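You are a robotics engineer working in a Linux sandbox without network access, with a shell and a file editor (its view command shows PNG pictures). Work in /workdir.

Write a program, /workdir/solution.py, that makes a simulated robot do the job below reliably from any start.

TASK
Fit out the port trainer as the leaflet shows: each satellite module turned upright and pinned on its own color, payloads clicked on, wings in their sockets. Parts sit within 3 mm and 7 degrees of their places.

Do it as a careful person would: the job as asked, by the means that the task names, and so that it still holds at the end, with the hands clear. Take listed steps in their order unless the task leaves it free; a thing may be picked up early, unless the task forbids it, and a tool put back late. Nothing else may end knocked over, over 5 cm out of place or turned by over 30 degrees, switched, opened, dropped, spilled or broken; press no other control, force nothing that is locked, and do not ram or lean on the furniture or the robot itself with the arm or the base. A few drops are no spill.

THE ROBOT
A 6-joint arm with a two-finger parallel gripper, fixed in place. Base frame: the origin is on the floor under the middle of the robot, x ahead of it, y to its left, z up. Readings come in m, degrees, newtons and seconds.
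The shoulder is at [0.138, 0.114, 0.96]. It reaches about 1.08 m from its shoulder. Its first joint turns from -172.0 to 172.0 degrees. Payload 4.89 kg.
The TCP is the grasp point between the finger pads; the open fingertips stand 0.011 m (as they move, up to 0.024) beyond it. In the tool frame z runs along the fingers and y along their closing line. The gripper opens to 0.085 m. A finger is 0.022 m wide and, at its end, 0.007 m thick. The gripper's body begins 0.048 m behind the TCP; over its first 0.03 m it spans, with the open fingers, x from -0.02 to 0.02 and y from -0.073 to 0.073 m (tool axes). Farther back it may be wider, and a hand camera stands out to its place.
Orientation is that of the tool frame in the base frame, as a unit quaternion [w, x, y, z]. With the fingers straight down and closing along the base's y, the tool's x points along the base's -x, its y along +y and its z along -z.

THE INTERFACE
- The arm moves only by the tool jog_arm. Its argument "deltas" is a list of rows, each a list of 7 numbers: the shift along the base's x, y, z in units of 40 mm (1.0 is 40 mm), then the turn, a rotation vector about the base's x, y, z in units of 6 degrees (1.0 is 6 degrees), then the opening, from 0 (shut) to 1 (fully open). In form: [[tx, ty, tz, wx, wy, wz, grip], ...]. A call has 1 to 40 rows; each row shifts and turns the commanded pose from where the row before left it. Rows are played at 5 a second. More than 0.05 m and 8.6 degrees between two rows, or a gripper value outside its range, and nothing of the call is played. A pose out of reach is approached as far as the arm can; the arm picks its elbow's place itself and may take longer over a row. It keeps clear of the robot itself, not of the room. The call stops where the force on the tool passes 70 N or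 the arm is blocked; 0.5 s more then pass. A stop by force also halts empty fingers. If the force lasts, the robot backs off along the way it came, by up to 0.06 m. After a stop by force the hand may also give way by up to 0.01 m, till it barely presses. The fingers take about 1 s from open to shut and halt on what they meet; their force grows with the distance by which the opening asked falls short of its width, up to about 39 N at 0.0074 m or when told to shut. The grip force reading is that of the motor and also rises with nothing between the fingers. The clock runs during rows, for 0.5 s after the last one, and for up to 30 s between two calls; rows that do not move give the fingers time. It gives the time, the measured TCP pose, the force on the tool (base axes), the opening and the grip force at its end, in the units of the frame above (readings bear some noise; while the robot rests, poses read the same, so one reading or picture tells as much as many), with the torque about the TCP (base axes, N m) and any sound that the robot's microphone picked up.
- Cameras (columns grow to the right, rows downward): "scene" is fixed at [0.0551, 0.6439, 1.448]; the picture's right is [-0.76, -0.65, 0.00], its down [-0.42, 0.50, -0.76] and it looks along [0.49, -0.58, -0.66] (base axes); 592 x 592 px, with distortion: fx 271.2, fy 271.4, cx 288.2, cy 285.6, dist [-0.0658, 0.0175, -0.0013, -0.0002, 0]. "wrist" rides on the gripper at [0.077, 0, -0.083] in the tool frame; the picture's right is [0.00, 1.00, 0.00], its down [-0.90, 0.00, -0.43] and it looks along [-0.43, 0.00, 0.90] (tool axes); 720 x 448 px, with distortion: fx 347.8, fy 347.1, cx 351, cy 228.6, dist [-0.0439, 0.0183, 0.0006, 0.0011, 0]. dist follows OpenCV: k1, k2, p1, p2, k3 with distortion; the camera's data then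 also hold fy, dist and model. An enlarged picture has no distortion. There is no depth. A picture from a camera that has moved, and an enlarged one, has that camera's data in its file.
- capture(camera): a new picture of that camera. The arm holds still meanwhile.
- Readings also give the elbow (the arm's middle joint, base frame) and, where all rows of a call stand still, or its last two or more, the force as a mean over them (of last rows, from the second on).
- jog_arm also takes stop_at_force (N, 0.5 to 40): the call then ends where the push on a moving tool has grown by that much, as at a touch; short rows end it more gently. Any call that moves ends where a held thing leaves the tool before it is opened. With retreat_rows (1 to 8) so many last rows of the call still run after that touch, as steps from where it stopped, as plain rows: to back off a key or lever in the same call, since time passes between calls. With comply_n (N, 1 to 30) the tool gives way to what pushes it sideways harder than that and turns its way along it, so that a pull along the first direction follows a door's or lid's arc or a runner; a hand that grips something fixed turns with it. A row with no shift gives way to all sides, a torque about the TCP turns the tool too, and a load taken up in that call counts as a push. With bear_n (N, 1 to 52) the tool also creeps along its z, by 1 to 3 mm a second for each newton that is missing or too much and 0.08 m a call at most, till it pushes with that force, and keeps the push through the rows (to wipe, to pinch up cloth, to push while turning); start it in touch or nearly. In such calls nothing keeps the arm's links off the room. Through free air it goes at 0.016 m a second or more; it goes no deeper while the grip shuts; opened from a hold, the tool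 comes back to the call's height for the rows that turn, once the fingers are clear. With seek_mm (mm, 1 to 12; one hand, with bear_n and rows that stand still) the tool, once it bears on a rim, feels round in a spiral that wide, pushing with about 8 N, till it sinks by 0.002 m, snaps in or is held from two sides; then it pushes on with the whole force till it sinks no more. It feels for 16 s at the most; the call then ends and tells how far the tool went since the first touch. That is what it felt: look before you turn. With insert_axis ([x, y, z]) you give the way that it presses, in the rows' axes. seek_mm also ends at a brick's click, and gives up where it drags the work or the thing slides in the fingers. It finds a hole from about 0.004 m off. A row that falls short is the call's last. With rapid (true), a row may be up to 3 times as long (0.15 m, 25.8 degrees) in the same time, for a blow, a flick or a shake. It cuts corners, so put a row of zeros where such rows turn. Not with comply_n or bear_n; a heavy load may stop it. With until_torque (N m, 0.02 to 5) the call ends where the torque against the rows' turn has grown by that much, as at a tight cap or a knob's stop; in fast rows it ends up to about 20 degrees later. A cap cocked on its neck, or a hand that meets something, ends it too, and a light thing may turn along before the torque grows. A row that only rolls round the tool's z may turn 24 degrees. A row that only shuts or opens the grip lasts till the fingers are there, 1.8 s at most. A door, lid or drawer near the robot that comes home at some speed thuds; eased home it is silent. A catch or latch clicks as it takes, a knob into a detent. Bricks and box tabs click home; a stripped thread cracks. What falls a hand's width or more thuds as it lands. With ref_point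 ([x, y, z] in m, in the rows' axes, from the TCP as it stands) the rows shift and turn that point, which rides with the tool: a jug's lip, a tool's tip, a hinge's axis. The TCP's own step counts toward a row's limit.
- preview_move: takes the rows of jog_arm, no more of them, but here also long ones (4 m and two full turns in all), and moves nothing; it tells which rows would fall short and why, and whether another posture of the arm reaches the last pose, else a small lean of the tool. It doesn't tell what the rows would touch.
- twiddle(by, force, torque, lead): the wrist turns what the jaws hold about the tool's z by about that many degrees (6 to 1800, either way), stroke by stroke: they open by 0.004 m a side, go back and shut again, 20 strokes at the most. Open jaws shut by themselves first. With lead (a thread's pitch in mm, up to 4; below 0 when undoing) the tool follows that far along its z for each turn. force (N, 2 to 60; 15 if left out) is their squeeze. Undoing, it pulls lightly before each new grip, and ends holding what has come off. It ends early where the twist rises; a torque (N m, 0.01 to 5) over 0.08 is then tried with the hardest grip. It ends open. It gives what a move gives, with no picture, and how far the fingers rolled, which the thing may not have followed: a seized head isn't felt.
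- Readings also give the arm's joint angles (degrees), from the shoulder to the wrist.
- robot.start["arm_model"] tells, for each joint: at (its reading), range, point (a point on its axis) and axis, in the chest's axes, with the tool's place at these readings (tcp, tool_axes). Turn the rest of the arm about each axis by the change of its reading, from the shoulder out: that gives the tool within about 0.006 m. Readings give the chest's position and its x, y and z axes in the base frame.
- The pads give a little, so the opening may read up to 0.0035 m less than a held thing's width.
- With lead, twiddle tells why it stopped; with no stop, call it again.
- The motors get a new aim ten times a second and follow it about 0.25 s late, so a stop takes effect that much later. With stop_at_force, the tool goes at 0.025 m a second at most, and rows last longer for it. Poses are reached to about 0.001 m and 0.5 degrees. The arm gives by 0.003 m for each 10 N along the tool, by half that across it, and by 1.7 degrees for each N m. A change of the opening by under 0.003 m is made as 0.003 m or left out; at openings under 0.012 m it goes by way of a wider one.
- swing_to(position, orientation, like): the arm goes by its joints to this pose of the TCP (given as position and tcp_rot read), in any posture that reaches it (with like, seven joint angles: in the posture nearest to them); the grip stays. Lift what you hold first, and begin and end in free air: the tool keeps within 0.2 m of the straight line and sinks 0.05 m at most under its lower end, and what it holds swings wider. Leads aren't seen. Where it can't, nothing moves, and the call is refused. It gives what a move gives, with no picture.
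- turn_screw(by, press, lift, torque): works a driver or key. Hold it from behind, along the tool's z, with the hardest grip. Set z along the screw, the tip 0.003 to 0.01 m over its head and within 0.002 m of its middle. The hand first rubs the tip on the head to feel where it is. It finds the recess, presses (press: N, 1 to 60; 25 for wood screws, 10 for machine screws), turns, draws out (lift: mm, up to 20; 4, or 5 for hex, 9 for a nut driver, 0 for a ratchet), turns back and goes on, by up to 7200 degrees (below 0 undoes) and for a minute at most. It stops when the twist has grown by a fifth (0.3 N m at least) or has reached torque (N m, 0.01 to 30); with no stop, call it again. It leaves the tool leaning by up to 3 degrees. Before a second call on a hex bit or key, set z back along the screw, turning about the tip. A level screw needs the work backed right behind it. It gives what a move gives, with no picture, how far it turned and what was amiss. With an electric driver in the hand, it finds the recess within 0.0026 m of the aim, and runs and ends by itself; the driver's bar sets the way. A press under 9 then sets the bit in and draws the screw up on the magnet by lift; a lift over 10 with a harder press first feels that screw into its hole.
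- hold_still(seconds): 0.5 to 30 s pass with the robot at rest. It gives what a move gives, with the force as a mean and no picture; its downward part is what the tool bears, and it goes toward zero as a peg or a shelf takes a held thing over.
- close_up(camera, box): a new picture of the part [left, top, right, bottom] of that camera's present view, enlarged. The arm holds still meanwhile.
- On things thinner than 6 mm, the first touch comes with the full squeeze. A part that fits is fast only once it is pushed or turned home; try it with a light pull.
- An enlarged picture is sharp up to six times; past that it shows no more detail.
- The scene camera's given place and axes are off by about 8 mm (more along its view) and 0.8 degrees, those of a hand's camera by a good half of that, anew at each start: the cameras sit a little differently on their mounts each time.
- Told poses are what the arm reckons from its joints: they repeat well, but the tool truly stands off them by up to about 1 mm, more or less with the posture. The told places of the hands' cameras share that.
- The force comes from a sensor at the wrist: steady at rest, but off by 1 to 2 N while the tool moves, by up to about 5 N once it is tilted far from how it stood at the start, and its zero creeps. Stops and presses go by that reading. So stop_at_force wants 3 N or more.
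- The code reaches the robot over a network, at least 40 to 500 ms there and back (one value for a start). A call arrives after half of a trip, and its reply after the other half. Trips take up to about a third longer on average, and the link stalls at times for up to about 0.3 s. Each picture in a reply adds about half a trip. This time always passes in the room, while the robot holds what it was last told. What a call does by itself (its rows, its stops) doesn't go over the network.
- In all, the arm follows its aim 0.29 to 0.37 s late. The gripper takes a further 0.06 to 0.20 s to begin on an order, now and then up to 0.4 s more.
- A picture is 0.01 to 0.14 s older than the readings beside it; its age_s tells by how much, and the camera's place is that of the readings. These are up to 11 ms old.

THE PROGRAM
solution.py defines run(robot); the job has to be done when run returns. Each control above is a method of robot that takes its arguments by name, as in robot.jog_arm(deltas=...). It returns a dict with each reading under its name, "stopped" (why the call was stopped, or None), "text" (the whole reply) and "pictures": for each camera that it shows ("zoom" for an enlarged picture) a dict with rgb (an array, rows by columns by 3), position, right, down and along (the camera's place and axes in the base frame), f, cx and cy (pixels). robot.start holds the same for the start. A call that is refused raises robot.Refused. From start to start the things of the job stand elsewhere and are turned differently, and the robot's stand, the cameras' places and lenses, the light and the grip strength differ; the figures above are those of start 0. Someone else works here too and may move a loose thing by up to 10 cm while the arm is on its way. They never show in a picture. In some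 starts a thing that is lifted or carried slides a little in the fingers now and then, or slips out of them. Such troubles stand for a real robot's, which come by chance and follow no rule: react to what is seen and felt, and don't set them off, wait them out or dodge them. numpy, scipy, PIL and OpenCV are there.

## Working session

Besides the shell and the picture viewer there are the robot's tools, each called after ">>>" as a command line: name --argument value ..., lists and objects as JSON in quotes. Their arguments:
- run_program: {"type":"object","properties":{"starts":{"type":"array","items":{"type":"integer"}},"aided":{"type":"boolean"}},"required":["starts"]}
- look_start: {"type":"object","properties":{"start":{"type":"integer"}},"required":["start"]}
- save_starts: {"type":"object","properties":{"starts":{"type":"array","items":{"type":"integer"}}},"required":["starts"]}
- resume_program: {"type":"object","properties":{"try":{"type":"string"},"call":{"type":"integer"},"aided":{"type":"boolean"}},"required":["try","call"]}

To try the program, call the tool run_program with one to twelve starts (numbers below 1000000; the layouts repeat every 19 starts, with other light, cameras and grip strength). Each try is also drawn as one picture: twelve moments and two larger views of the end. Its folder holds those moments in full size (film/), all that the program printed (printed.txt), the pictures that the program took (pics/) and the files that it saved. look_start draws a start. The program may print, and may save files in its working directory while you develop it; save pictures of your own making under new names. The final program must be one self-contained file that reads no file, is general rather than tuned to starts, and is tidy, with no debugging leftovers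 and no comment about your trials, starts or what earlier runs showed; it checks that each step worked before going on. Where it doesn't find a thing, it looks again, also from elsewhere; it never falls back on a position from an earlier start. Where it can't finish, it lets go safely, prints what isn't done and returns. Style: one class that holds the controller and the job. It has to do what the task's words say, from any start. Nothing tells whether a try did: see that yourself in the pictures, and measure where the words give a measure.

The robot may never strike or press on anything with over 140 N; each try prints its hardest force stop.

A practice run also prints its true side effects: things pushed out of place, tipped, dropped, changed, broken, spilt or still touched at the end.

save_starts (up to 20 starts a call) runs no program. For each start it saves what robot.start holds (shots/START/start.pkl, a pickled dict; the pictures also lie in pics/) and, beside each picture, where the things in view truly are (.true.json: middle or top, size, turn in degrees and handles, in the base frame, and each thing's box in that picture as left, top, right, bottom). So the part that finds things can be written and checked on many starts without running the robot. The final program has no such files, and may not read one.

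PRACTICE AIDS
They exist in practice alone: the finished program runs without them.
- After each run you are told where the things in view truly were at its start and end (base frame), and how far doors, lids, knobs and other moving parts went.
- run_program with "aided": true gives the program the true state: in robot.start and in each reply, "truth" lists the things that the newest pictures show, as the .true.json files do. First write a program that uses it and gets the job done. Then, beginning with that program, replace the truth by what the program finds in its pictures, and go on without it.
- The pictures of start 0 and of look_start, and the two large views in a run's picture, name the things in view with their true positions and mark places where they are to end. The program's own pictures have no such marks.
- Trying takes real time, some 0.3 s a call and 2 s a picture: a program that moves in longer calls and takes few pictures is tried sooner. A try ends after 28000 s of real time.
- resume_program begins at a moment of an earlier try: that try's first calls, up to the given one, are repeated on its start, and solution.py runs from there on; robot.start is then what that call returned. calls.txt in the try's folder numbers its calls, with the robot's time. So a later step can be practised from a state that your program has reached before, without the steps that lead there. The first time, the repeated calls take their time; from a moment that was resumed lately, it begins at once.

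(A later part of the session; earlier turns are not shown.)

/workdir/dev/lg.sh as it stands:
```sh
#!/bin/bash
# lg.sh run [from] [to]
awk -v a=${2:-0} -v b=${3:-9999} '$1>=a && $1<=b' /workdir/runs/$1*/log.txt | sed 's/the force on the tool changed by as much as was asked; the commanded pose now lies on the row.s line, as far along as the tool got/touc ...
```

```bash
cd /workdir && wc -l src/*.py && cat src/f_job.py
```

```text
  232 src/a_geom.py
  107 src/b_models.py
  330 src/c_vision.py
  115 src/d_arm.py
  105 src/e_parts.py
  750 src/f_job.py
   54 src/z_dev.py
 1693 total


# ---------------------------------------------------------------- the job

BENCH_HEIGHT = 740
TALLEST_LOOSE_PART = 56
EASY_REACH = 660
HOVER = 14
SURE, FAIR, LIKELY = 0.5, 0.42, 0.3
SLIGHTLY = np.diag([1, 1, 1, 0.05, 0.05, 0.1])
IN_A_SEAT = np.diag([0.5, 0.5, 2, 0.3, 0.3, 2])
SEARCH_STOPS = [(150, 330, 50, 0), (-100, 400, 20, -10), (-130, 80, 0, -10), (120, 0, 0, -20),
                (150, -330, -40, 0), (-100, -400, 0, -10), (170, 250, -40, 0), (0, -250, 70, 0)]


class Fitter:
    """Fits out the port trainer. A step that does not work raises RuntimeError and is tried afresh."""

    def __init__(self, robot):
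        self.robot = robot
        self.troubles = (RuntimeError, robot.Refused)
        self.kit = kit()
        self.trainer = self.kit.trainer
        self.parts = self.kit.modules + self.kit.pins + self.kit.payloads + self.kit.wings
        self.furniture = []
        self.wing_slots = []
        self.bench = BENCH_HEIGHT
        self.mount = np.eye(4)
        self.white = None
        self.held = None
        self.opening = FULL_OPENING
        self.first_pictures = robot.start["pictures"]
        self.note(robot.start)
        self.waypoint = self.tool

    # ------------------------------------------------------------ moving

    def note(self, reply):
        w, x, y, z = reply["tcp_rot"]
        self.tool = shift(1000 * np.array(reply["position"]))
        self.tool[:3, :3] = Rotation.from_quat([x, y, z, w]).as_matrix()
        self.width = 1000 * reply["gripper_width"]

    def play(self, poses, **options):
        """Goes through the poses, starting from the measured one; tells whether the last was reached."""
        steps = [twist_to(a, b) / [40, 40, 40, 6, 6, 6] for a, b in zip([self.tool] + poses, poses)]
        rows = [[*step.tolist(), self.opening / FULL_OPENING] for step in steps]
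        for start in range(0, len(rows), 40):
            reply = self.robot.jog_arm(deltas=rows[start:start + 40], **options)
            self.note(reply)
            if self.held and "snap" in reply["text"].partition("heard")[2]:
                self.held.part.snapped = True
            if self.held and (self.width < 1 or "left the tool" in (reply["stopped"] or "")):
                part, self.held = self.held.part, None
                self.lose(part, self.tool)
                raise RuntimeError(f"the {part.name} slipped out of the fingers")
            if reply["stopped"]:
                return False
        return True

    def glide(self, goal, pace=20):
        if not self.play(line(self.tool, goal, pace)):
            raise RuntimeError("the arm was stopped")

    def feel(self, goal, force, pace=1.0):
        """Goes slowly towards the goal; tells whether it got there without meeting this force."""
        if norm(twist_to(self.tool, goal)[3:]) > 40:
            raise RuntimeError("the hand would have to turn too far")
        return self.play(line(self.tool, goal, pace), stop_at_force=force)

    def set_fingers(self, opening):
        if opening != self.opening:
            self.opening = opening
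            self.play([self.tool] * 3)

    def travel(self, goal):
        poses = self.route(goal)
        if poses is None or not self.play(poses):
            raise RuntimeError("the way is not clear")
        self.waypoint = goal

    def rise(self):
        """Draws the hand up, or else back along its fingers, till it is clear of what is on the bench."""
        for way in (Z, unit(Z - self.tool[:3, 2]), -self.tool[:3, 2]):
            least, goal = min(self.room(self.tool), 2) - 0.5, self.tool
            for _ in range(25):
                if self.room(goal, TALLEST_LOOSE_PART) > 12:
                    return self.play(line(self.tool, goal, 12))
                goal = shift(8 * way) @ goal
                if self.room(goal) < least:
                    break
        return self.feel(self.waypoint, 15, 4)

    # ------------------------------------------------------------ keeping clear

    def bodies(self, *but):
        things = [thing for thing in [self.trainer] + self.parts if thing not in but]
        return self.furniture + [(thing.form, thing.pose) for thing in things if thing.pose is not None]

    def clearance(self, tool, opening, bodies, load=NOTHING, floor=0.0):
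        """The least gap from the arm and its load (points in the tool frame) to the bodies, bench and window."""
        joints = joints_for(tool)
        if joints is None:
            return -np.inf
        hand, core = hand_shape(opening), arm_at(joints)[1]
        points = np.vstack([carry(tool, hand.probes), core, carry(tool, load)])
        margins = np.concatenate([hand.allowance, np.full(len(core), ARM_RADIUS), np.zeros(len(load))])
        gap = (points[:, 2] - margins).min() - self.bench - floor + 1
        if self.trainer.pose is not None:
            gap = min(gap, (carry(inverse(self.trainer.pose), points)[:, 1] - margins).min() - WINDOW)
        for form, pose in bodies:
            gap = min(gap, gap_within(form, pose, points, margins, min(gap, 30)))
        return gap

    def room(self, tool, floor=0.0):
        """The clearance at this pose for the hand as it is now."""
        load = carry(self.held.at, self.held.part.form.probes[::5]) if self.held else NOTHING
        return self.clearance(tool, round(max(self.opening, self.width)), self.bodies(), load, floor)

    def route(self, goal):
        """Poses that lead to the goal in a low arch, well clear of everything on the way; None if there are none."""
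        start, pace = self.waypoint if joints_for(self.tool) is None else self.tool, 30 if self.held else 42
        lifts = []
        for end in (start, goal):
            least, height = min(self.room(end), 1.5) - 1, 0
            while height < 320 and self.room(shift(0, 0, height + 10) @ end) > least:
                height += 10
            lifts.append([h for h in (0, 20, 40, 70, 110, 160, 230, 320) if h <= height])
        for margin, (up, down), arc in product((20, 9, 3), sorted(product(*lifts), key=sum), (0, 1)):
            a, b = shift(0, 0, up) @ start, shift(0, 0, down) @ goal

            def clear(pose):
                needed = min(margin, 2 + 0.2 * min(distance(pose, start), distance(pose, goal)))
                return self.room(pose, TALLEST_LOOSE_PART) > needed

            arch = sweep(a, b, arc, pace) if clear(a) and clear(b) else []
            if arch and all(map(clear, arch)):
                return line(self.tool, a, 25) + [a] + arch[1::2] + [b] + line(b, goal, 20)
        return None

    # ------------------------------------------------------------ looking

    def capture(self, around=None):
        """A picture from the hand's camera, enlarged around these points if any are given."""
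        if around is None:
            data = self.robot.capture(camera="wrist")["pictures"]["wrist"]
        else:
            whole = read_picture(self.first_pictures["wrist"], self.white)
            whole.pose = self.tool @ CAMERA @ self.mount
            data = self.robot.close_up(camera="wrist", box=box_around(whole, around))["pictures"]["zoom"]
        view = read_picture(data, colour_cast(data["rgb"]) if self.white is None else self.white)
        view.told[:3, 3] = carry(self.tool, CAMERA[:3, 3])
        view.pose = view.told @ self.mount
        view.hand = [(hand_shape(round(self.width)).fingers, self.tool)]
        return view

    def look(self, target, reach, yaw=0, tilt=0):
        """A picture of a point from about this far, with the tool turned and tilted about so."""
        changes = product((0, -20, 20, -45, 45, -90, 90), (0, 10, -10, 20, -20, 32, 45), (0, 60, -60))
        for turned, tilted, nearer in sorted(changes, key=lambda change: abs(np.array(change)) @ [0.5, 1, 0.3]):
            attitude = turn(Z, yaw + turned) @ turn(Y, -tilt - tilted) @ DOWN
            tool = shift(target - carry(attitude @ CAMERA, (reach - nearer) * Z)) @ attitude
            gap = self.clearance(tool, FULL_OPENING, self.bodies(), floor=TALLEST_LOOSE_PART)
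            if gap > 25 and awkwardness(tool) < np.inf and self.route(tool):
                self.travel(tool)
                self.set_fingers(FULL_OPENING)
                return self.capture()
        raise RuntimeError("there is no place to look from")

    def find_trainer(self):
        form = self.trainer.form
        rests = resting(form, 0, height=self.bench, round_part=False)

        def guess(view):
            found = guess_poses(view, form, ("purple", "green", "gold"), rests, [], in_reach)[:5]
            return max(((agreement([view], form, pose, []), pose) for _, pose in found), key=first, default=(0, None))

        start = [read_picture(data, colour_cast(data["rgb"])) for data in self.first_pictures.values()]
        places = [pose[:3, 3] for score, pose in sorted(map(guess, start), key=first, reverse=True) if score > 0.4]
        self.glide(shift(0, 0, max(self.bench + 330 - self.tool[2, 3], 0)) @ self.tool)
        for place in places + [np.array([700, y, self.bench]) for y in (0, 300, -300)]:
            view = self.look(place + DECK * Z, 400)
            score, pose = guess(view)
            log('trainer', score, pose is not None and pose[:3, 3])  #DEV
            if score > SURE:
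                pose = fit_pose([view], form, pose, ANYHOW, reach=12)[0]
                self.trainer.pose, self.white = frame(pose[:3, 0], Z, pose[:3, 3]), view.white
                return view
        raise RuntimeError("the port trainer is not in sight")

    def calibrate(self, views):
        """Fixes the places of the trainer and of the camera on the hand."""
        self.trainer.pose, self.mount = fit_mount(views, self.trainer.form, self.trainer.pose, self.mount,
                                                  ANYHOW[[0, 1, 2, 5]], (10, 7, 5, 3, 3, 1.8, 1.8, 1.8))
        self.bench = self.trainer.pose[2, 3]

    def find_leaflet(self, views):
        """Places the leaflet, which the arm has to keep clear of, looking further if these views do not show it."""
        form, others = leaflet_shape(), [(self.trainer.form, self.trainer.pose)]
        stops = [carry(self.trainer.pose, (180, y, 0)) for y in (-200, 200, 0)]
        while True:
            score, pose = guess_leaflet(views, self.trainer.pose)
            pose, matched = fit_pose(views, form, pose, ON_A_SURFACE, others, 8)
            if score * matched > 0.15:
                self.furniture = [(form, pose)]
                return
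            if not stops:
                raise RuntimeError("the leaflet is not in sight")
            views = views[-1:] + [self.look(stops.pop(), 500)]

    def survey(self):
        """Finds the trainer, the leaflet, the parts and their racks."""
        views = [self.find_trainer()]
        deck = carry(self.trainer.pose, DECK * Z)
        close = [self.look(deck, 260, 0, 25)]
        self.find_leaflet(views + close)
        close += [self.look(deck, 270, yaw, tilt) for yaw, tilt in ((-80, 15), (0, -15), (80, 15))]
        self.calibrate(views + close)
        self.find_leaflet(views + close)
        views += [self.look(carry(self.trainer.pose, (30, y, 0)), 430) for y in (450, 250, -230, -400)]
        self.calibrate(views + close)
        log('cal', self.trainer.pose, twist_to(np.eye(4), self.mount), 'leaflet', twist_to(self.trainer.pose, self.furniture[0][1]))  #DEV
        for part in self.kit.modules + self.kit.wings + self.kit.pins + self.kit.payloads[::-1]:
            score, pose = self.spot(part, views)
            log('spot', part.name, score, pose)  #DEV
            part.pose, part.clues = (pose, []) if score > SURE else (None, views)
        for part in self.missing()[::-1]:
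            self.search(part)
        self.add_rack(self.kit.pins, pin_rack_shape)
        self.wing_slots = self.add_rack(self.kit.wings, wing_rack_shape)
        show('survey', views[1:], self.bodies())  #DEV

    def add_rack(self, group, rack_shape):
        """Places a rack under the like parts that lie in one, sorts these from the left and returns their poses."""
        racked = [part for part in group if part.pose is not None and abs(part.pose[2, 2] - part.racked[0][2, 2]) < 0.1]
        poses = sorted((part.pose for part in racked), key=lambda pose: -pose[1, 3])
        for part, pose in zip(racked, poses):
            part.pose = pose
        if poses:
            middle = (*(poses[0] + poses[-1])[:2, 3] / 2, self.bench)
            rack = frame(self.trainer.pose[:3, 0], Z, middle)
            self.furniture.append((rack_shape(distance(poses[0], poses[-1])), rack))
        return poses

    # ------------------------------------------------------------ keeping track of the parts

    def lose(self, part, pose):
        part.pose, part.last_seen, part.clues, part.fitted = None, pose[:3, 3], [], False

    def missing(self):
        in_hand = self.held and self.held.part
        return [part for part in self.parts if part.pose is None and not part.given_up and part is not in_hand]

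    def loose(self):
        return [part for part in self.parts if part.pose is not None and not part.fitted]

    def over_deck(self, place):
        return norm((place - self.trainer.pose[:3, 3])[:2]) < 125

    def on_bench(self, place):
        x, y, _ = carry(inverse(self.trainer.pose), place)
        return -260 < x < 420 and abs(y) < 660

    def spot(self, part, views, askew=False):
        """The likeliest pose of a missing part in these views, and its score: at rest on the level, or else askew."""
        form, others = part.form, self.bodies(part)
        rests, rises = part.rests + part.racked, [0]
        if askew:
            rolls = (0,) if part.turns is ANY_TURN else (0, 45, 90, 135)
            rests = [pose for tilt, roll in product(range(15, 180, 25), rolls) for pose in resting(form, tilt, roll)]
            rises = range(-55, 80, 7)
        rests = [shift(0, 0, self.bench + level) @ rest for level in (0, DECK) for rest in rests]

        def lowest(pose):
            return carry(pose, form.corners)[:, 2].min() - self.bench

        starts = []
        for view in views:
            def plausible(pose):
                middle = carry(pose, form.middle)
                return (self.on_bench(middle) and self.over_deck(middle) == (lowest(pose) > DECK / 2)
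                        and not hidden(self.furniture[:1], view.pose[:3, 3], middle[None])[0])

            for score, pose in guess_poses(view, form, part.paints, rests, others, plausible)[:8]:
                sight = view.pose[:3, 3] - carry(pose, form.middle)
                starts += [shift(sight * rise / sight[2]) @ pose for rise in rises if score > 0.25]
        freedom, slack, keep, reach = (ANYHOW, 7, 8, 8) if askew else (ON_A_SURFACE, 3, 3, 5)
        starts = [pose for pose in starts if lowest(pose) > -8 and apart(form, shift(0, 0, slack) @ pose, others)]
< truncated lines 298-456 >
...ped anew."""
        source, memo = self.present_seat(part), {}
        best, enough = self.carry_plan(part, source, part.seat, bodies, memo), 6
        for rests in self.resting_places(part):
            if best.cost < enough:
                break
            enough = 12
            for rest in rests:
                move = self.carry_plan(part, source, rest, bodies, memo)
                if move.cost + 3 < best.cost:
                    nearer_upright = angle(rest.pose[:3, 2], Z) < angle(part.pose[:3, 2], Z) - 30
                    onward = self.carry_plan(part, rest, part.seat, bodies, memo).cost
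                    move.cost += 3 + (min(onward, 30) if nearer_upright else onward)
                    best = min(best, move, key=cost_of)
        return best

    def plan_aside(self, part):
        """A carry that takes a part out of the way and leaves it as upright as it can."""
        source, bodies, memo = self.present_seat(part), self.bodies(part), {}
        for rests in self.resting_places(part):
            moves = [self.carry_plan(part, source, rest, bodies, memo)
                     for rest in rests if distance(rest.pose, part.pose) > 60]
            moves = [move for move in moves if move.cost < np.inf]
            if moves:
                return min(moves, key=lambda move: move.cost - 5 * move.seat.pose[2, 2])
        return Record(cost=np.inf)

    def plans(self, part):
        """Carries that would bring the part on, the most direct first: its own, and those of parts that block it."""
        source, seat = self.present_seat(part), self.place_of(part.seat)
        near = sorted((other for other in self.loose() if other is not part),
                      key=lambda other: min(distance(other.pose, part.pose), distance(other.pose, seat)))
        for other in near:
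            if not apart(part.form, seat, [(other.form, other.pose)], 10):
                yield self.plan_aside(other)
        for blockers in [[]] + [[other] for other in near[:6] if other in self.kit.payloads]:
            direct = self.carry_plan(part, source, part.seat, self.bodies(part, *blockers), {})
            if direct.cost < 6:
                yield self.plan_aside(*blockers) if blockers else direct
        yield self.own_plan(part, self.bodies(part))
        for count in range(1, len(near[:5]) + 1):
            if self.own_plan(part, self.bodies(part, *near[:count])).cost < np.inf:
                yield from map(self.plan_aside, near[count - 1::-1])
                break
        yield self.plan_aside(part)

    def plan(self, part):
        for plan in self.plans(part):
            if plan.cost < np.inf:
                return plan
        raise RuntimeError(f"the {part.name} cannot be gripped where it lies")

    # ------------------------------------------------------------ handling

    def pick(self, plan):
        """Takes up the part, unless a last look shows that the plan no longer suits."""
        part, hold = plan.part, plan.hold
        self.travel(standoff(plan.pick))
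        self.set_fingers(hold.opening)
        view = self.capture()
        score, pose = best_fit([view], part.form, [part.pose], ON_A_SURFACE, self.bodies(part))
        log('pick', part.name, score, twist_to(part.pose, pose), pose)  #DEV
        show('pick', [view], [(part.form, pose)])  #DEV
        flipped = self.right_way_round(part, [view], score, pose)[1] is not pose
        pose = aligned(part, part.pose, pose) if score > LIKELY else part.pose
        tool, part.pose = pose @ inverse(part.pose) @ plan.pick, pose
        if score < FAIR * part.wariness or flipped and part.wariness > 0.2:
            self.lose(part, pose)
        self.review(view)
        gap = min(self.clearance(step, hold.opening, self.bodies(part)) for step in line(self.tool, tool, 12))
        if self.missing() or gap < 0.5:
            log('not clear')  #DEV
            return
        if self.feel(tool @ shift(0, 0, -6), 8, 5):
            self.feel(tool, 6, 2)
        log('reached', twist_to(tool, self.tool))  #DEV
        reached = distance(self.tool, tool) < 3
        if reached:
            self.set_fingers(0)
        log('width', self.width)  #DEV
        if not reached or not -3.5 < self.width - hold.width < 3:
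            self.set_fingers(hold.opening)
            self.glide(standoff(tool))
            self.lose(part, pose)
            raise RuntimeError(f"the fingers missed the {part.name}")
        at = inverse(self.tool) @ tool @ inverse(hold.tool)
        self.held = Record(part=part, plan=plan, at=at, down=-self.tool[2, :3])
        part.pose, part.snapped = None, False
        self.glide(shift(0, 0, 25) @ self.tool, 8)

    def load_corners(self):
        return carry(self.tool @ self.held.at, self.held.part.form.corners)

    def sight_load(self, view):
        """Measures how the held part sits in the fingers: it may have slid downward or swung about the pads."""
        held, others = self.held, self.bodies()
        form, expected = held.part.form, self.tool @ held.at
        pads = (fingertip(self.width) - 8) * Z
        before, now = unit(np.array([held.down, -self.tool[2, :3]]) * (1, 0, 1))
        swing = np.radians(np.cross(Y, carry(held.at, form.middle) - pads))
        freedom = np.vstack([np.diag([0.6, 1, 0.6, 0.7, 0.1, 0.7]), [*1.5 * (before + now), 0, 0, 0],
                             [*1.5 * (before - now), 0, 0, 0], [*4 * swing, *4 * Y]])
        freedom = in_axes_of(self.tool, freedom)

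        def doubt(pose):
            change = twist_to(expected, pose)
            return 0.003 * norm(change[:3]) + 0.005 * norm(change[3:])

        score, pose = best_fit([view], form, [expected], freedom, others, reach=3, doubt=doubt)
        log('load', held.part.name, score, twist_to(held.at, inverse(self.tool) @ pose), self.width)  #DEV
        if score < 0.7 or doubt(pose) > 0.015:
            ways = (before, unit(before + now), now)
            slides = [np.zeros(3)] + [way * far for way, far in product(ways, (3, 6, 9, 13, 17, 21, 26))]
            starts = [self.tool @ shift(pads + slide) @ turn(Y, tilt) @ shift(-pads) @ held.at
                      for slide, tilt in product(slides, (0, -5, 5, -11, 11, -18, 18, -27, 27))]
            score, pose = max((score, pose), best_fit([view], form, starts, freedom, others, 8, 3, doubt), key=first)
            log('load again', score, twist_to(held.at, inverse(self.tool) @ pose))  #DEV
        show('load', [view], [(form, pose)] + others)  #DEV
        if score < 0.15:
            raise RuntimeError(f"the {held.part.name} does not show in the fingers")
        held.at, held.down = inverse(self.tool) @ pose, now

    def release(self):
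        held, self.held = self.held, None
        held.part.pose = self.tool @ held.at
        self.set_fingers(held.plan.hold.opening)
        self.glide(self.tool @ shift(0, 0, -50), 12)

    def put_down(self, tool):
        """Sets the held part on the bench, with the hand about at this pose."""
        part, rest = self.held.part, tool @ inverse(self.held.plan.hold.tool)
        self.travel(shift(0, 0, 65) @ tool)
        with suppress(RuntimeError):
            self.sight_load(self.capture(self.load_corners()))
        tool = rest @ inverse(self.held.at)
        if self.feel(shift(0, 0, 4) @ tool, 6, 5):
            self.feel(shift(0, 0, -3) @ tool, 3)
        self.release()
        part.pose = rest

    def aim(self, seat):
        """The tool pose that seats the held part, from a picture of both the part and its seat."""
        part, host, place = self.held.part, seat.host, self.place_of(seat)
        mouth = carry(place, (part.form.corners[:, 2].min() + seat.depth) * Z)
        view = self.capture(np.vstack([self.load_corners(), mouth + (10 if seat.left_out else 30) * CUBE]))
        self.sight_load(view)
        pose = self.tool @ self.held.at
        if host:
            base, matched = fit_pose([view], host.form, host.pose, SLIGHTLY, self.bodies(host) + [(part.form, pose)], 2)
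            log('host', matched, twist_to(host.pose, base))  #DEV
            if matched > 0.5 and distance(base, host.pose) < 2.5:
                place = base @ seat.pose
        return aligned(part, pose, place) @ inverse(self.held.at)

    def press(self, seat, tool):
        """Feels the held part into its seat, which it would reach at this tool pose; tells whether it went in."""
        out = self.way_out(seat)

        def advance_to(gap, force, pace=1.0):
            self.feel(shift(out * gap) @ tool, force, pace)
            log('  gap', gap, force, (self.tool - tool)[:3, 3] @ out)  #DEV
            return (self.tool - tool)[:3, 3] @ out

        if advance_to(seat.depth + 4, 6, 3) > seat.depth + 6 or advance_to(seat.depth - 6, 8) > seat.depth - 2.5:
            return False
        for force in (12, 20, 28):
            gap = advance_to(seat.left_out or -4 - force / 2, force, 1.5)
            if self.held.part.snapped or not seat.snaps and gap < 1.2 * seat.left_out + 1.8:
                return True
        return not seat.snaps and gap < seat.left_out + 0.3 * seat.depth

    def insert(self, seat, tool):
        """Brings the held part to a seat, with the hand about at this pose, and presses it in."""
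        out = self.way_out(seat)
        if seat.left_out:
            place = shift(-out * seat.left_out) @ tool @ inverse(self.held.plan.hold.tool)
            self.travel(shift(out * (seat.depth + 55 - seat.left_out) + 20 * Z) @ tool)
            self.sight_load(self.capture(self.load_corners()))
            tool = place @ inverse(self.held.at)
        hover = shift(out * (seat.depth + HOVER)) @ tool
        self.travel(shift(out * 15) @ hover)
        if not self.feel(hover, 6, 5):
            self.glide(shift(out * HOVER) @ self.tool, 5)
        for offset in (0, 0, 1.5, -1.5, 3, -3):
            tool = shift(offset * unit(np.cross(self.tool[:3, 1], out))) @ self.aim(seat)
            if self.press(seat, tool):
                return self.release()
            self.glide(shift(out * (seat.depth + HOVER - (self.tool - tool)[:3, 3] @ out)) @ self.tool, 5)
        raise RuntimeError(f"the {self.held.part.name} does not go in")

    def deliver(self, seat, tool):
        if seat.depth:
            self.insert(seat, tool)
        else:
            self.put_down(tool)

    def push_home(self, pin):
        """Pushes a pin in the rest of the way with the side of the shut fingers."""
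        seat, out = self.place_of(pin.seat), self.way_out(pin.seat)
        home = frame(out, -Z, seat[:3, 3] + out * (8 + 11) + Z * (fingertip(0) - 6))
        behind = shift(out * (self.misfit(pin)[1] + 8)) @ home
        self.set_fingers(0)
        self.travel(shift(30 * Z) @ behind)
        if self.feel(behind, 8, 5) and self.feel(shift(out * 4) @ home, 25, 2.5):
            self.feel(shift(out * -8) @ home, 16)
        log('pushed', twist_to(home, self.tool))  #DEV
        pin.pose = seat @ shift(0, 0, max((self.tool - home)[:3, 3] @ out, 0))
        back = shift(out * 10) @ self.tool
        self.play(line(self.tool, back, 4) + line(back, shift(45 * Z) @ back, 15))
        self.set_fingers(60)

    def check(self, part, views):
        """Sees whether a part is in its seat; if that is not plain, it counts as missing."""
        seat, others = aligned(part, part.pose, self.place_of(part.seat)), self.bodies(part)
        found = best_fit(views, part.form, [seat, part.pose], in_axes_of(seat, IN_A_SEAT), others, reach=3)
        score, part.pose = self.right_way_round(part, views, *found)
        log('check', part.name, score, self.misfit(part))  #DEV
        show('check', views, [(part.form, part.pose)] + others)  #DEV
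        if score < LIKELY or not self.settle(part):
            self.lose(part, part.pose)

    def recover(self):
        """Frees the hand after a trouble; a held part goes back to where it came from, or else onto what is below."""
        with suppress(*self.troubles):
            self.rise()
            if self.held:
                self.deliver(self.held.plan.source, self.held.plan.pick)
        with suppress(*self.troubles):
            if self.held:
                part = self.held.part
                self.feel(shift(0, 0, self.bench - self.tool[2, 3]) @ self.tool, 4, 4)
                self.release()
                self.lose(part, part.pose)

    # ------------------------------------------------------------ the whole job

    def advance(self, part):
        """One step on the part's way to its seat."""
        for other in self.missing():
            self.search(other)
        if part.pose is None or self.settle(part):
            return
        if self.locked(part):
            part.given_up = True
            return
        across, proud, turned = self.misfit(part)
        if not (part.seat.left_out and across < 3 and turned < 10 and abs(proud) < part.seat.depth):
            plan = self.plan(part)
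            log('plan', plan.part.name, plan.cost, 'lean', plan.hold.lean, plan.hold.width, plan.seat.depth, joints_for(plan.pick), joints_for(plan.place))  #DEV
            self.pick(plan)
            if not self.held:
                return
            self.deliver(plan.seat, plan.place)
            if plan.seat is not part.seat:
                return
        if part.seat.left_out:
            self.push_home(part)
        self.check(part, [self.capture(carry(part.pose, part.form.middle + CUBE * (part.form.extent / 2 + 10)))])

    def fit(self, part):
        for _ in range(16):
            checkpoint(self)  #DEV
            if part.fitted or part.given_up or part.after and not part.after.fitted:
                return
            try:
                self.advance(part)
            except self.troubles:
                log('TROUBLE', _sys.exc_info()[1])  #DEV
                self.recover()

    def inspect(self):
        """Looks the fitted parts over from all sides."""
        top = carry(self.trainer.pose, PORT_TOP * Z)
        views = [self.look(top, 330, yaw, tilt) for yaw, tilt in ((-80, 25), (0, -15), (80, 25), (0, 25))]
        for part in self.parts[::-1]:
            if part.fitted:
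                self.check(part, views)
            part.given_up = False

    def fit_all(self, parts):
        for _ in range(3):
            for part in parts:
                self.fit(part)
            self.inspect()
            if all(part.fitted for part in parts):
                return

    def run(self):
        try:
            if not restore(self):  #DEV
                self.survey()  #DEV
            #FINAL self.survey()
            self.fit_all(self.kit.modules)
            self.fit_all(self.parts)
        except self.troubles as trouble:
            print(f"Stopped: {trouble}.")
        self.recover()
        undone = [part.name for part in self.parts if not part.fitted]
        print(f"Not fitted: {', '.join(undone)}." if undone else "All parts are fitted.")


def run(robot):
    robot = Recorder(robot)  #DEV
    Fitter(robot).run()
```

```bash
cd /workdir && W=150 dev/lg.sh 016_start34 128 162
```

```text
128 356s pick green pin 0.92 [-1.3 -0.3 -0.9 0 -0.1 0.4] <[552.8 99.6 749.5] z(81,-180) x0>
130 362s reached [0.1 0.4 -0.9 -0.3 -0.1 -0.3]
131 363s width 15.50
134 370s load green pin 0.78 [-1.6 0.8 1.9 0 0.1 0.5] 15.50
137 374s load green pin 0.74 [-0.7 -0.2 0.9 -0.1 0.1 -0.2] 15.50
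137 374s host 0.61 [0.1 0.1 0.3 0 0 0]
138 376s   gap 47 6 47.57
139 379s   gap 37 8 36.57
140 381s    reply stopped in row 7: touch [] [0.3 -0.7 -1.1]
140 381s   gap 20 12 34.27
141 383s    reply stopped in row 10: touch [] [0.2 -1.3 -0.8]
141 383s   gap 20 20 30.57
142 386s   gap 20 28 24.27
149 402s pushed [0.6 9.1 -0.3 -0.3 0.2 0]
152 406s check green pin 0.04 [0.1 -0.5 0]
159 424s study green pin [[0.9 <[736.2 97.5 748.7] z(90,60) x-124>] [0.1 <[745.4 132.6 805.7] z(90,-90) x80>]] [[0.9 <[736.0 97.6 749.2] z(90,60) x151
159 424s plan dish 0.83 lean 0 50 0 [-5.5 42.5 87.8 130.5 90.0 34.3] [-3.8 25.8 119.6 145.3 90.0 -3.8]
162 458s pick dish 1.01 [0.2 -0.5 0.1 0 -0.1 1.6] <[757.1 67.1 740.5] z(0,169) x2>
```

```bash
cd /workdir && sed -n 296,460p src/f_job.py
```

```text
        if pose is None or self.locked(part) or part in self.kit.wings and pose[2, 2] > 0.7:
            return score, pose
        rival = best_fit(views, part.form, [pose @ flip for flip in part.flips], ANYHOW, self.bodies(part), reach=2)
        if rival[0] > 0.97 * score: log('NOTE flip', part.name, score, rival[0])  #DEV
        return rival if rival[0] > 1.04 * score else (score, pose)

    def study(self, part, place):
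        """Looks closely for a missing part at a place, from three sides; returns the best score and its pose."""
        place = np.array([*place[:2], self.bench + 15 + DECK * self.over_deck(place)])
        views = [self.review(self.look(place, 320, yaw, tilt)) for yaw, tilt in ((-55, 5), (0, -20), (55, 5))]
        others = self.bodies(part)
        fits = [self.spot(part, views)]
        if part.seat.host.pose is not None:
            seat = self.place_of(part.seat)
            starts = [seat @ shift(0, 0, proud) for proud in range(0, part.seat.depth, 5)]
            fits.append(best_fit(views, part.form, starts, in_axes_of(seat, IN_A_SEAT), others, 2, 3))
        score, pose = max(fits, key=first)
        tilted = [best_fit(views, part.form, [] if pose is None else [pose], ANYHOW, others)]
        if max(score, tilted[0][0]) < 0.65:
            tilted.append(self.spot(part, views, askew=True))
        log('study', part.name, fits, tilted)  #DEV
        fits += [(score - 0.05, pose) for score, pose in tilted]
        score, pose = self.right_way_round(part, views, *max(fits, key=first))
        show('study', views, [(part.form, pose)] * (pose is not None) + others)  #DEV
        return score, pose

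    def review(self, view):
        """Forgets the poses of loose parts that a new view contradicts, and keeps it as a clue to the missing ones."""
        for part in self.loose():
            others = self.bodies(part)
            if (distance(view.pose, part.pose) < 480 and share_shown(view, part.form, part.pose, others) > 0.7
                    and agreement([view], part.form, part.pose, others) < SURE):
                score, pose = best_fit([view], part.form, [part.pose], ON_A_SURFACE, others)
                log('review', part.name, score, distance(pose, part.pose))  #DEV
                if score < LIKELY * part.wariness or distance(pose, part.pose) > 5 / part.wariness:
                    self.lose(part, part.pose)
        for part in self.missing():
            part.clues = part.clues[-5:] + [view]
        return view

    def search(self, part):
        """Looks for a missing part: where pictures hint at it, where it was last, and then all over the bench."""
        stops = [(carry(self.trainer.pose, (x, y, 0)), 420, yaw, tilt) for x, y, yaw, tilt in SEARCH_STOPS]
        places, studied, best = [], [], (LIKELY, None)
        if part.last_seen is not None:
            stops.sort(key=lambda stop: norm(stop[0] - part.last_seen))
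            places.append(part.last_seen)
        while best[0] < FAIR:
            hints = sorted((self.spot(part, [view]) for view in part.clues), key=first, reverse=True)
            places = [carry(pose, part.form.middle) for score, pose in hints if score > LIKELY] + places
            places, part.clues = [place for place in places if all(norm((place - old)[:2]) > 50 for old in studied)], []
            with suppress(RuntimeError):
                if places and len(studied) < 8:
                    studied.append(places[0])
                    best = max(best, self.study(part, places[0]), key=first)
                elif stops:
                    self.review(self.look(*stops.pop(0)))
                else:
                    break
        part.pose, part.clues, part.given_up = best[1], [], best[1] is None
        if not part.given_up and part.last_seen is not None:
            false_alarm = norm(part.pose[:3, 3] - part.last_seen) < 5
            part.wariness = part.wariness / 2 if false_alarm else 1.0

    def place_of(self, seat):
        return seat.host.pose @ seat.pose if seat.host else seat.pose

    def way_out(self, seat):
        return self.place_of(seat)[:3, 2] if seat.depth else Z

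    def misfit(self, part):
        """How far a part's middle is from its place, across its way in and along it, and how far it is turned."""
        seat, middle = aligned(part, part.pose, self.place_of(part.seat)), shift(part.form.middle)
        miss = twist_to(middle, inverse(seat) @ part.pose @ middle)
        return norm(miss[:2]), miss[2], norm(miss[3:])

    def settle(self, part):
        """Counts a part as fitted if it sits in its seat and, where it should, was heard to snap in."""
        across, proud, turned = self.misfit(part)
        part.fitted = np.hypot(across, proud) < 2.5 and turned < 5 and (part.snapped or not part.seat.snaps)
        if part.fitted:
            part.pose = self.place_of(part.seat)
        return part.fitted

    # ------------------------------------------------------------ planning

    def stance(self, part, seat, hold, bodies):
        """The cost and the tool pose of the best way to have the part in this seat by this hold."""
        out = self.way_out(seat)
        pose = shift(out * seat.left_out) @ self.place_of(seat)
        load, shut = carry(inverse(hold.tool), part.form.probes[::5]), round(hold.width)
        options = [(awkwardness(tool), tool) for tool in (pose @ roll @ hold.tool for roll in part.turns)]
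        best = (np.inf, None)
        for cost, tool in sorted(options, key=first):
            if cost + 0.4 >= best[0]:
                break
            checks = [(tool, shut, NOTHING)]
            checks += [(step, hold.opening, NOTHING) for step in [tool] + line(tool, standoff(tool), 18)]
            checks += [(shift(out * far) @ tool, shut, load) for far in (28, 50, 72)]
            gap = np.inf
            for step, opening, points in checks:
                gap = min(gap, self.clearance(step, opening, bodies, points))
                if gap < 1.5:
                    break
            else:
                best = min(best, (cost + 5 / (gap + 1), tool), key=first)
        return best

    def carry_plan(self, part, source, target, bodies, memo):
        """The cheapest single hold that takes the part from one seat to another."""
        def stance(seat, hold):
            key = (seat.pose.tobytes(), id(hold))
            if key not in memo:
                memo[key] = self.stance(part, seat, hold, bodies)
            return memo[key]

        best = Record(cost=np.inf)
        holds = [(hold.risk + (hold.fitting if target.depth else 0), hold) for hold in part.holds]
        for cost, hold in sorted(holds, key=first):
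            if cost >= best.cost:
                break
            pick_cost, pick = stance(source, hold)
            if cost + pick_cost < best.cost:
                place_cost, place = stance(target, hold)
                if cost + pick_cost + place_cost < best.cost:
                    best = Record(cost=cost + pick_cost + place_cost, part=part, hold=hold,
                                  source=source, pick=pick, seat=target, place=place)
        return best

    def resting_places(self, part):
        """Groups of seats in which to leave a part for a while, the handiest first."""
        bodies = self.bodies(part)
        if part in self.kit.wings:
            others = [(other.form, other.pose) for other in self.loose()]
            yield [new_seat(slot, depth=12) for slot in self.wing_slots if apart(part.form, slot, others, 1)]
        spots = carry(self.trainer.pose, [(x, y, 0) for x in range(-170, 131, 30) for y in range(-540, 541, 30)])
        room = np.min([cdist(spots, carry(pose, form.probes[::7])).min(1) for form, pose in bodies], axis=0)
        stretch = norm(spots[:, :2], axis=1) - EASY_REACH
        cost = 0.3 * norm(spots - part.pose[:3, 3], axis=1) + stretch ** 2 / 250 - 2 * np.minimum(room, 130)
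        chosen = []
        for spot in spots[room > 55][np.argsort(cost[room > 55])]:
            if len(chosen) < 4 and all(norm(spot - other) > 80 for other in chosen):
                chosen.append(spot)
                rests = [rest for k, rest in enumerate(part.rests) if k % 2 == 0]
                yield [new_seat(shift(spot - carry(rest, part.form.middle) * (1, 1, 0)) @ rest) for rest in rests]

    def present_seat(self, part):
        racked = any(distance(slot, part.pose) < 5 for slot in self.wing_slots) and part.pose[2, 2] > 0.99
        return new_seat(part.pose, depth=12 * racked)

    def own_plan(self, part, bodies):
        """The next carry of the part itself: to its seat, or to a place where it can be gripped anew."""
        source, memo = self.present_seat(part), {}
        best, enough = self.carry_plan(part, source, part.seat, bodies, memo), 6
        for rests in self.resting_places(part):
            if best.cost < enough:
                break
            enough = 12
            for rest in rests:
                move = self.carry_plan(part, source, rest, bodies, memo)
                if move.cost + 3 < best.cost:
                    nearer_upright = angle(rest.pose[:3, 2], Z) < angle(part.pose[:3, 2], Z) - 30
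                    onward = self.carry_plan(part, rest, part.seat, bodies, memo).cost
                    move.cost += 3 + (min(onward, 30) if nearer_upright else onward)
                    best = min(best, move, key=cost_of)
```

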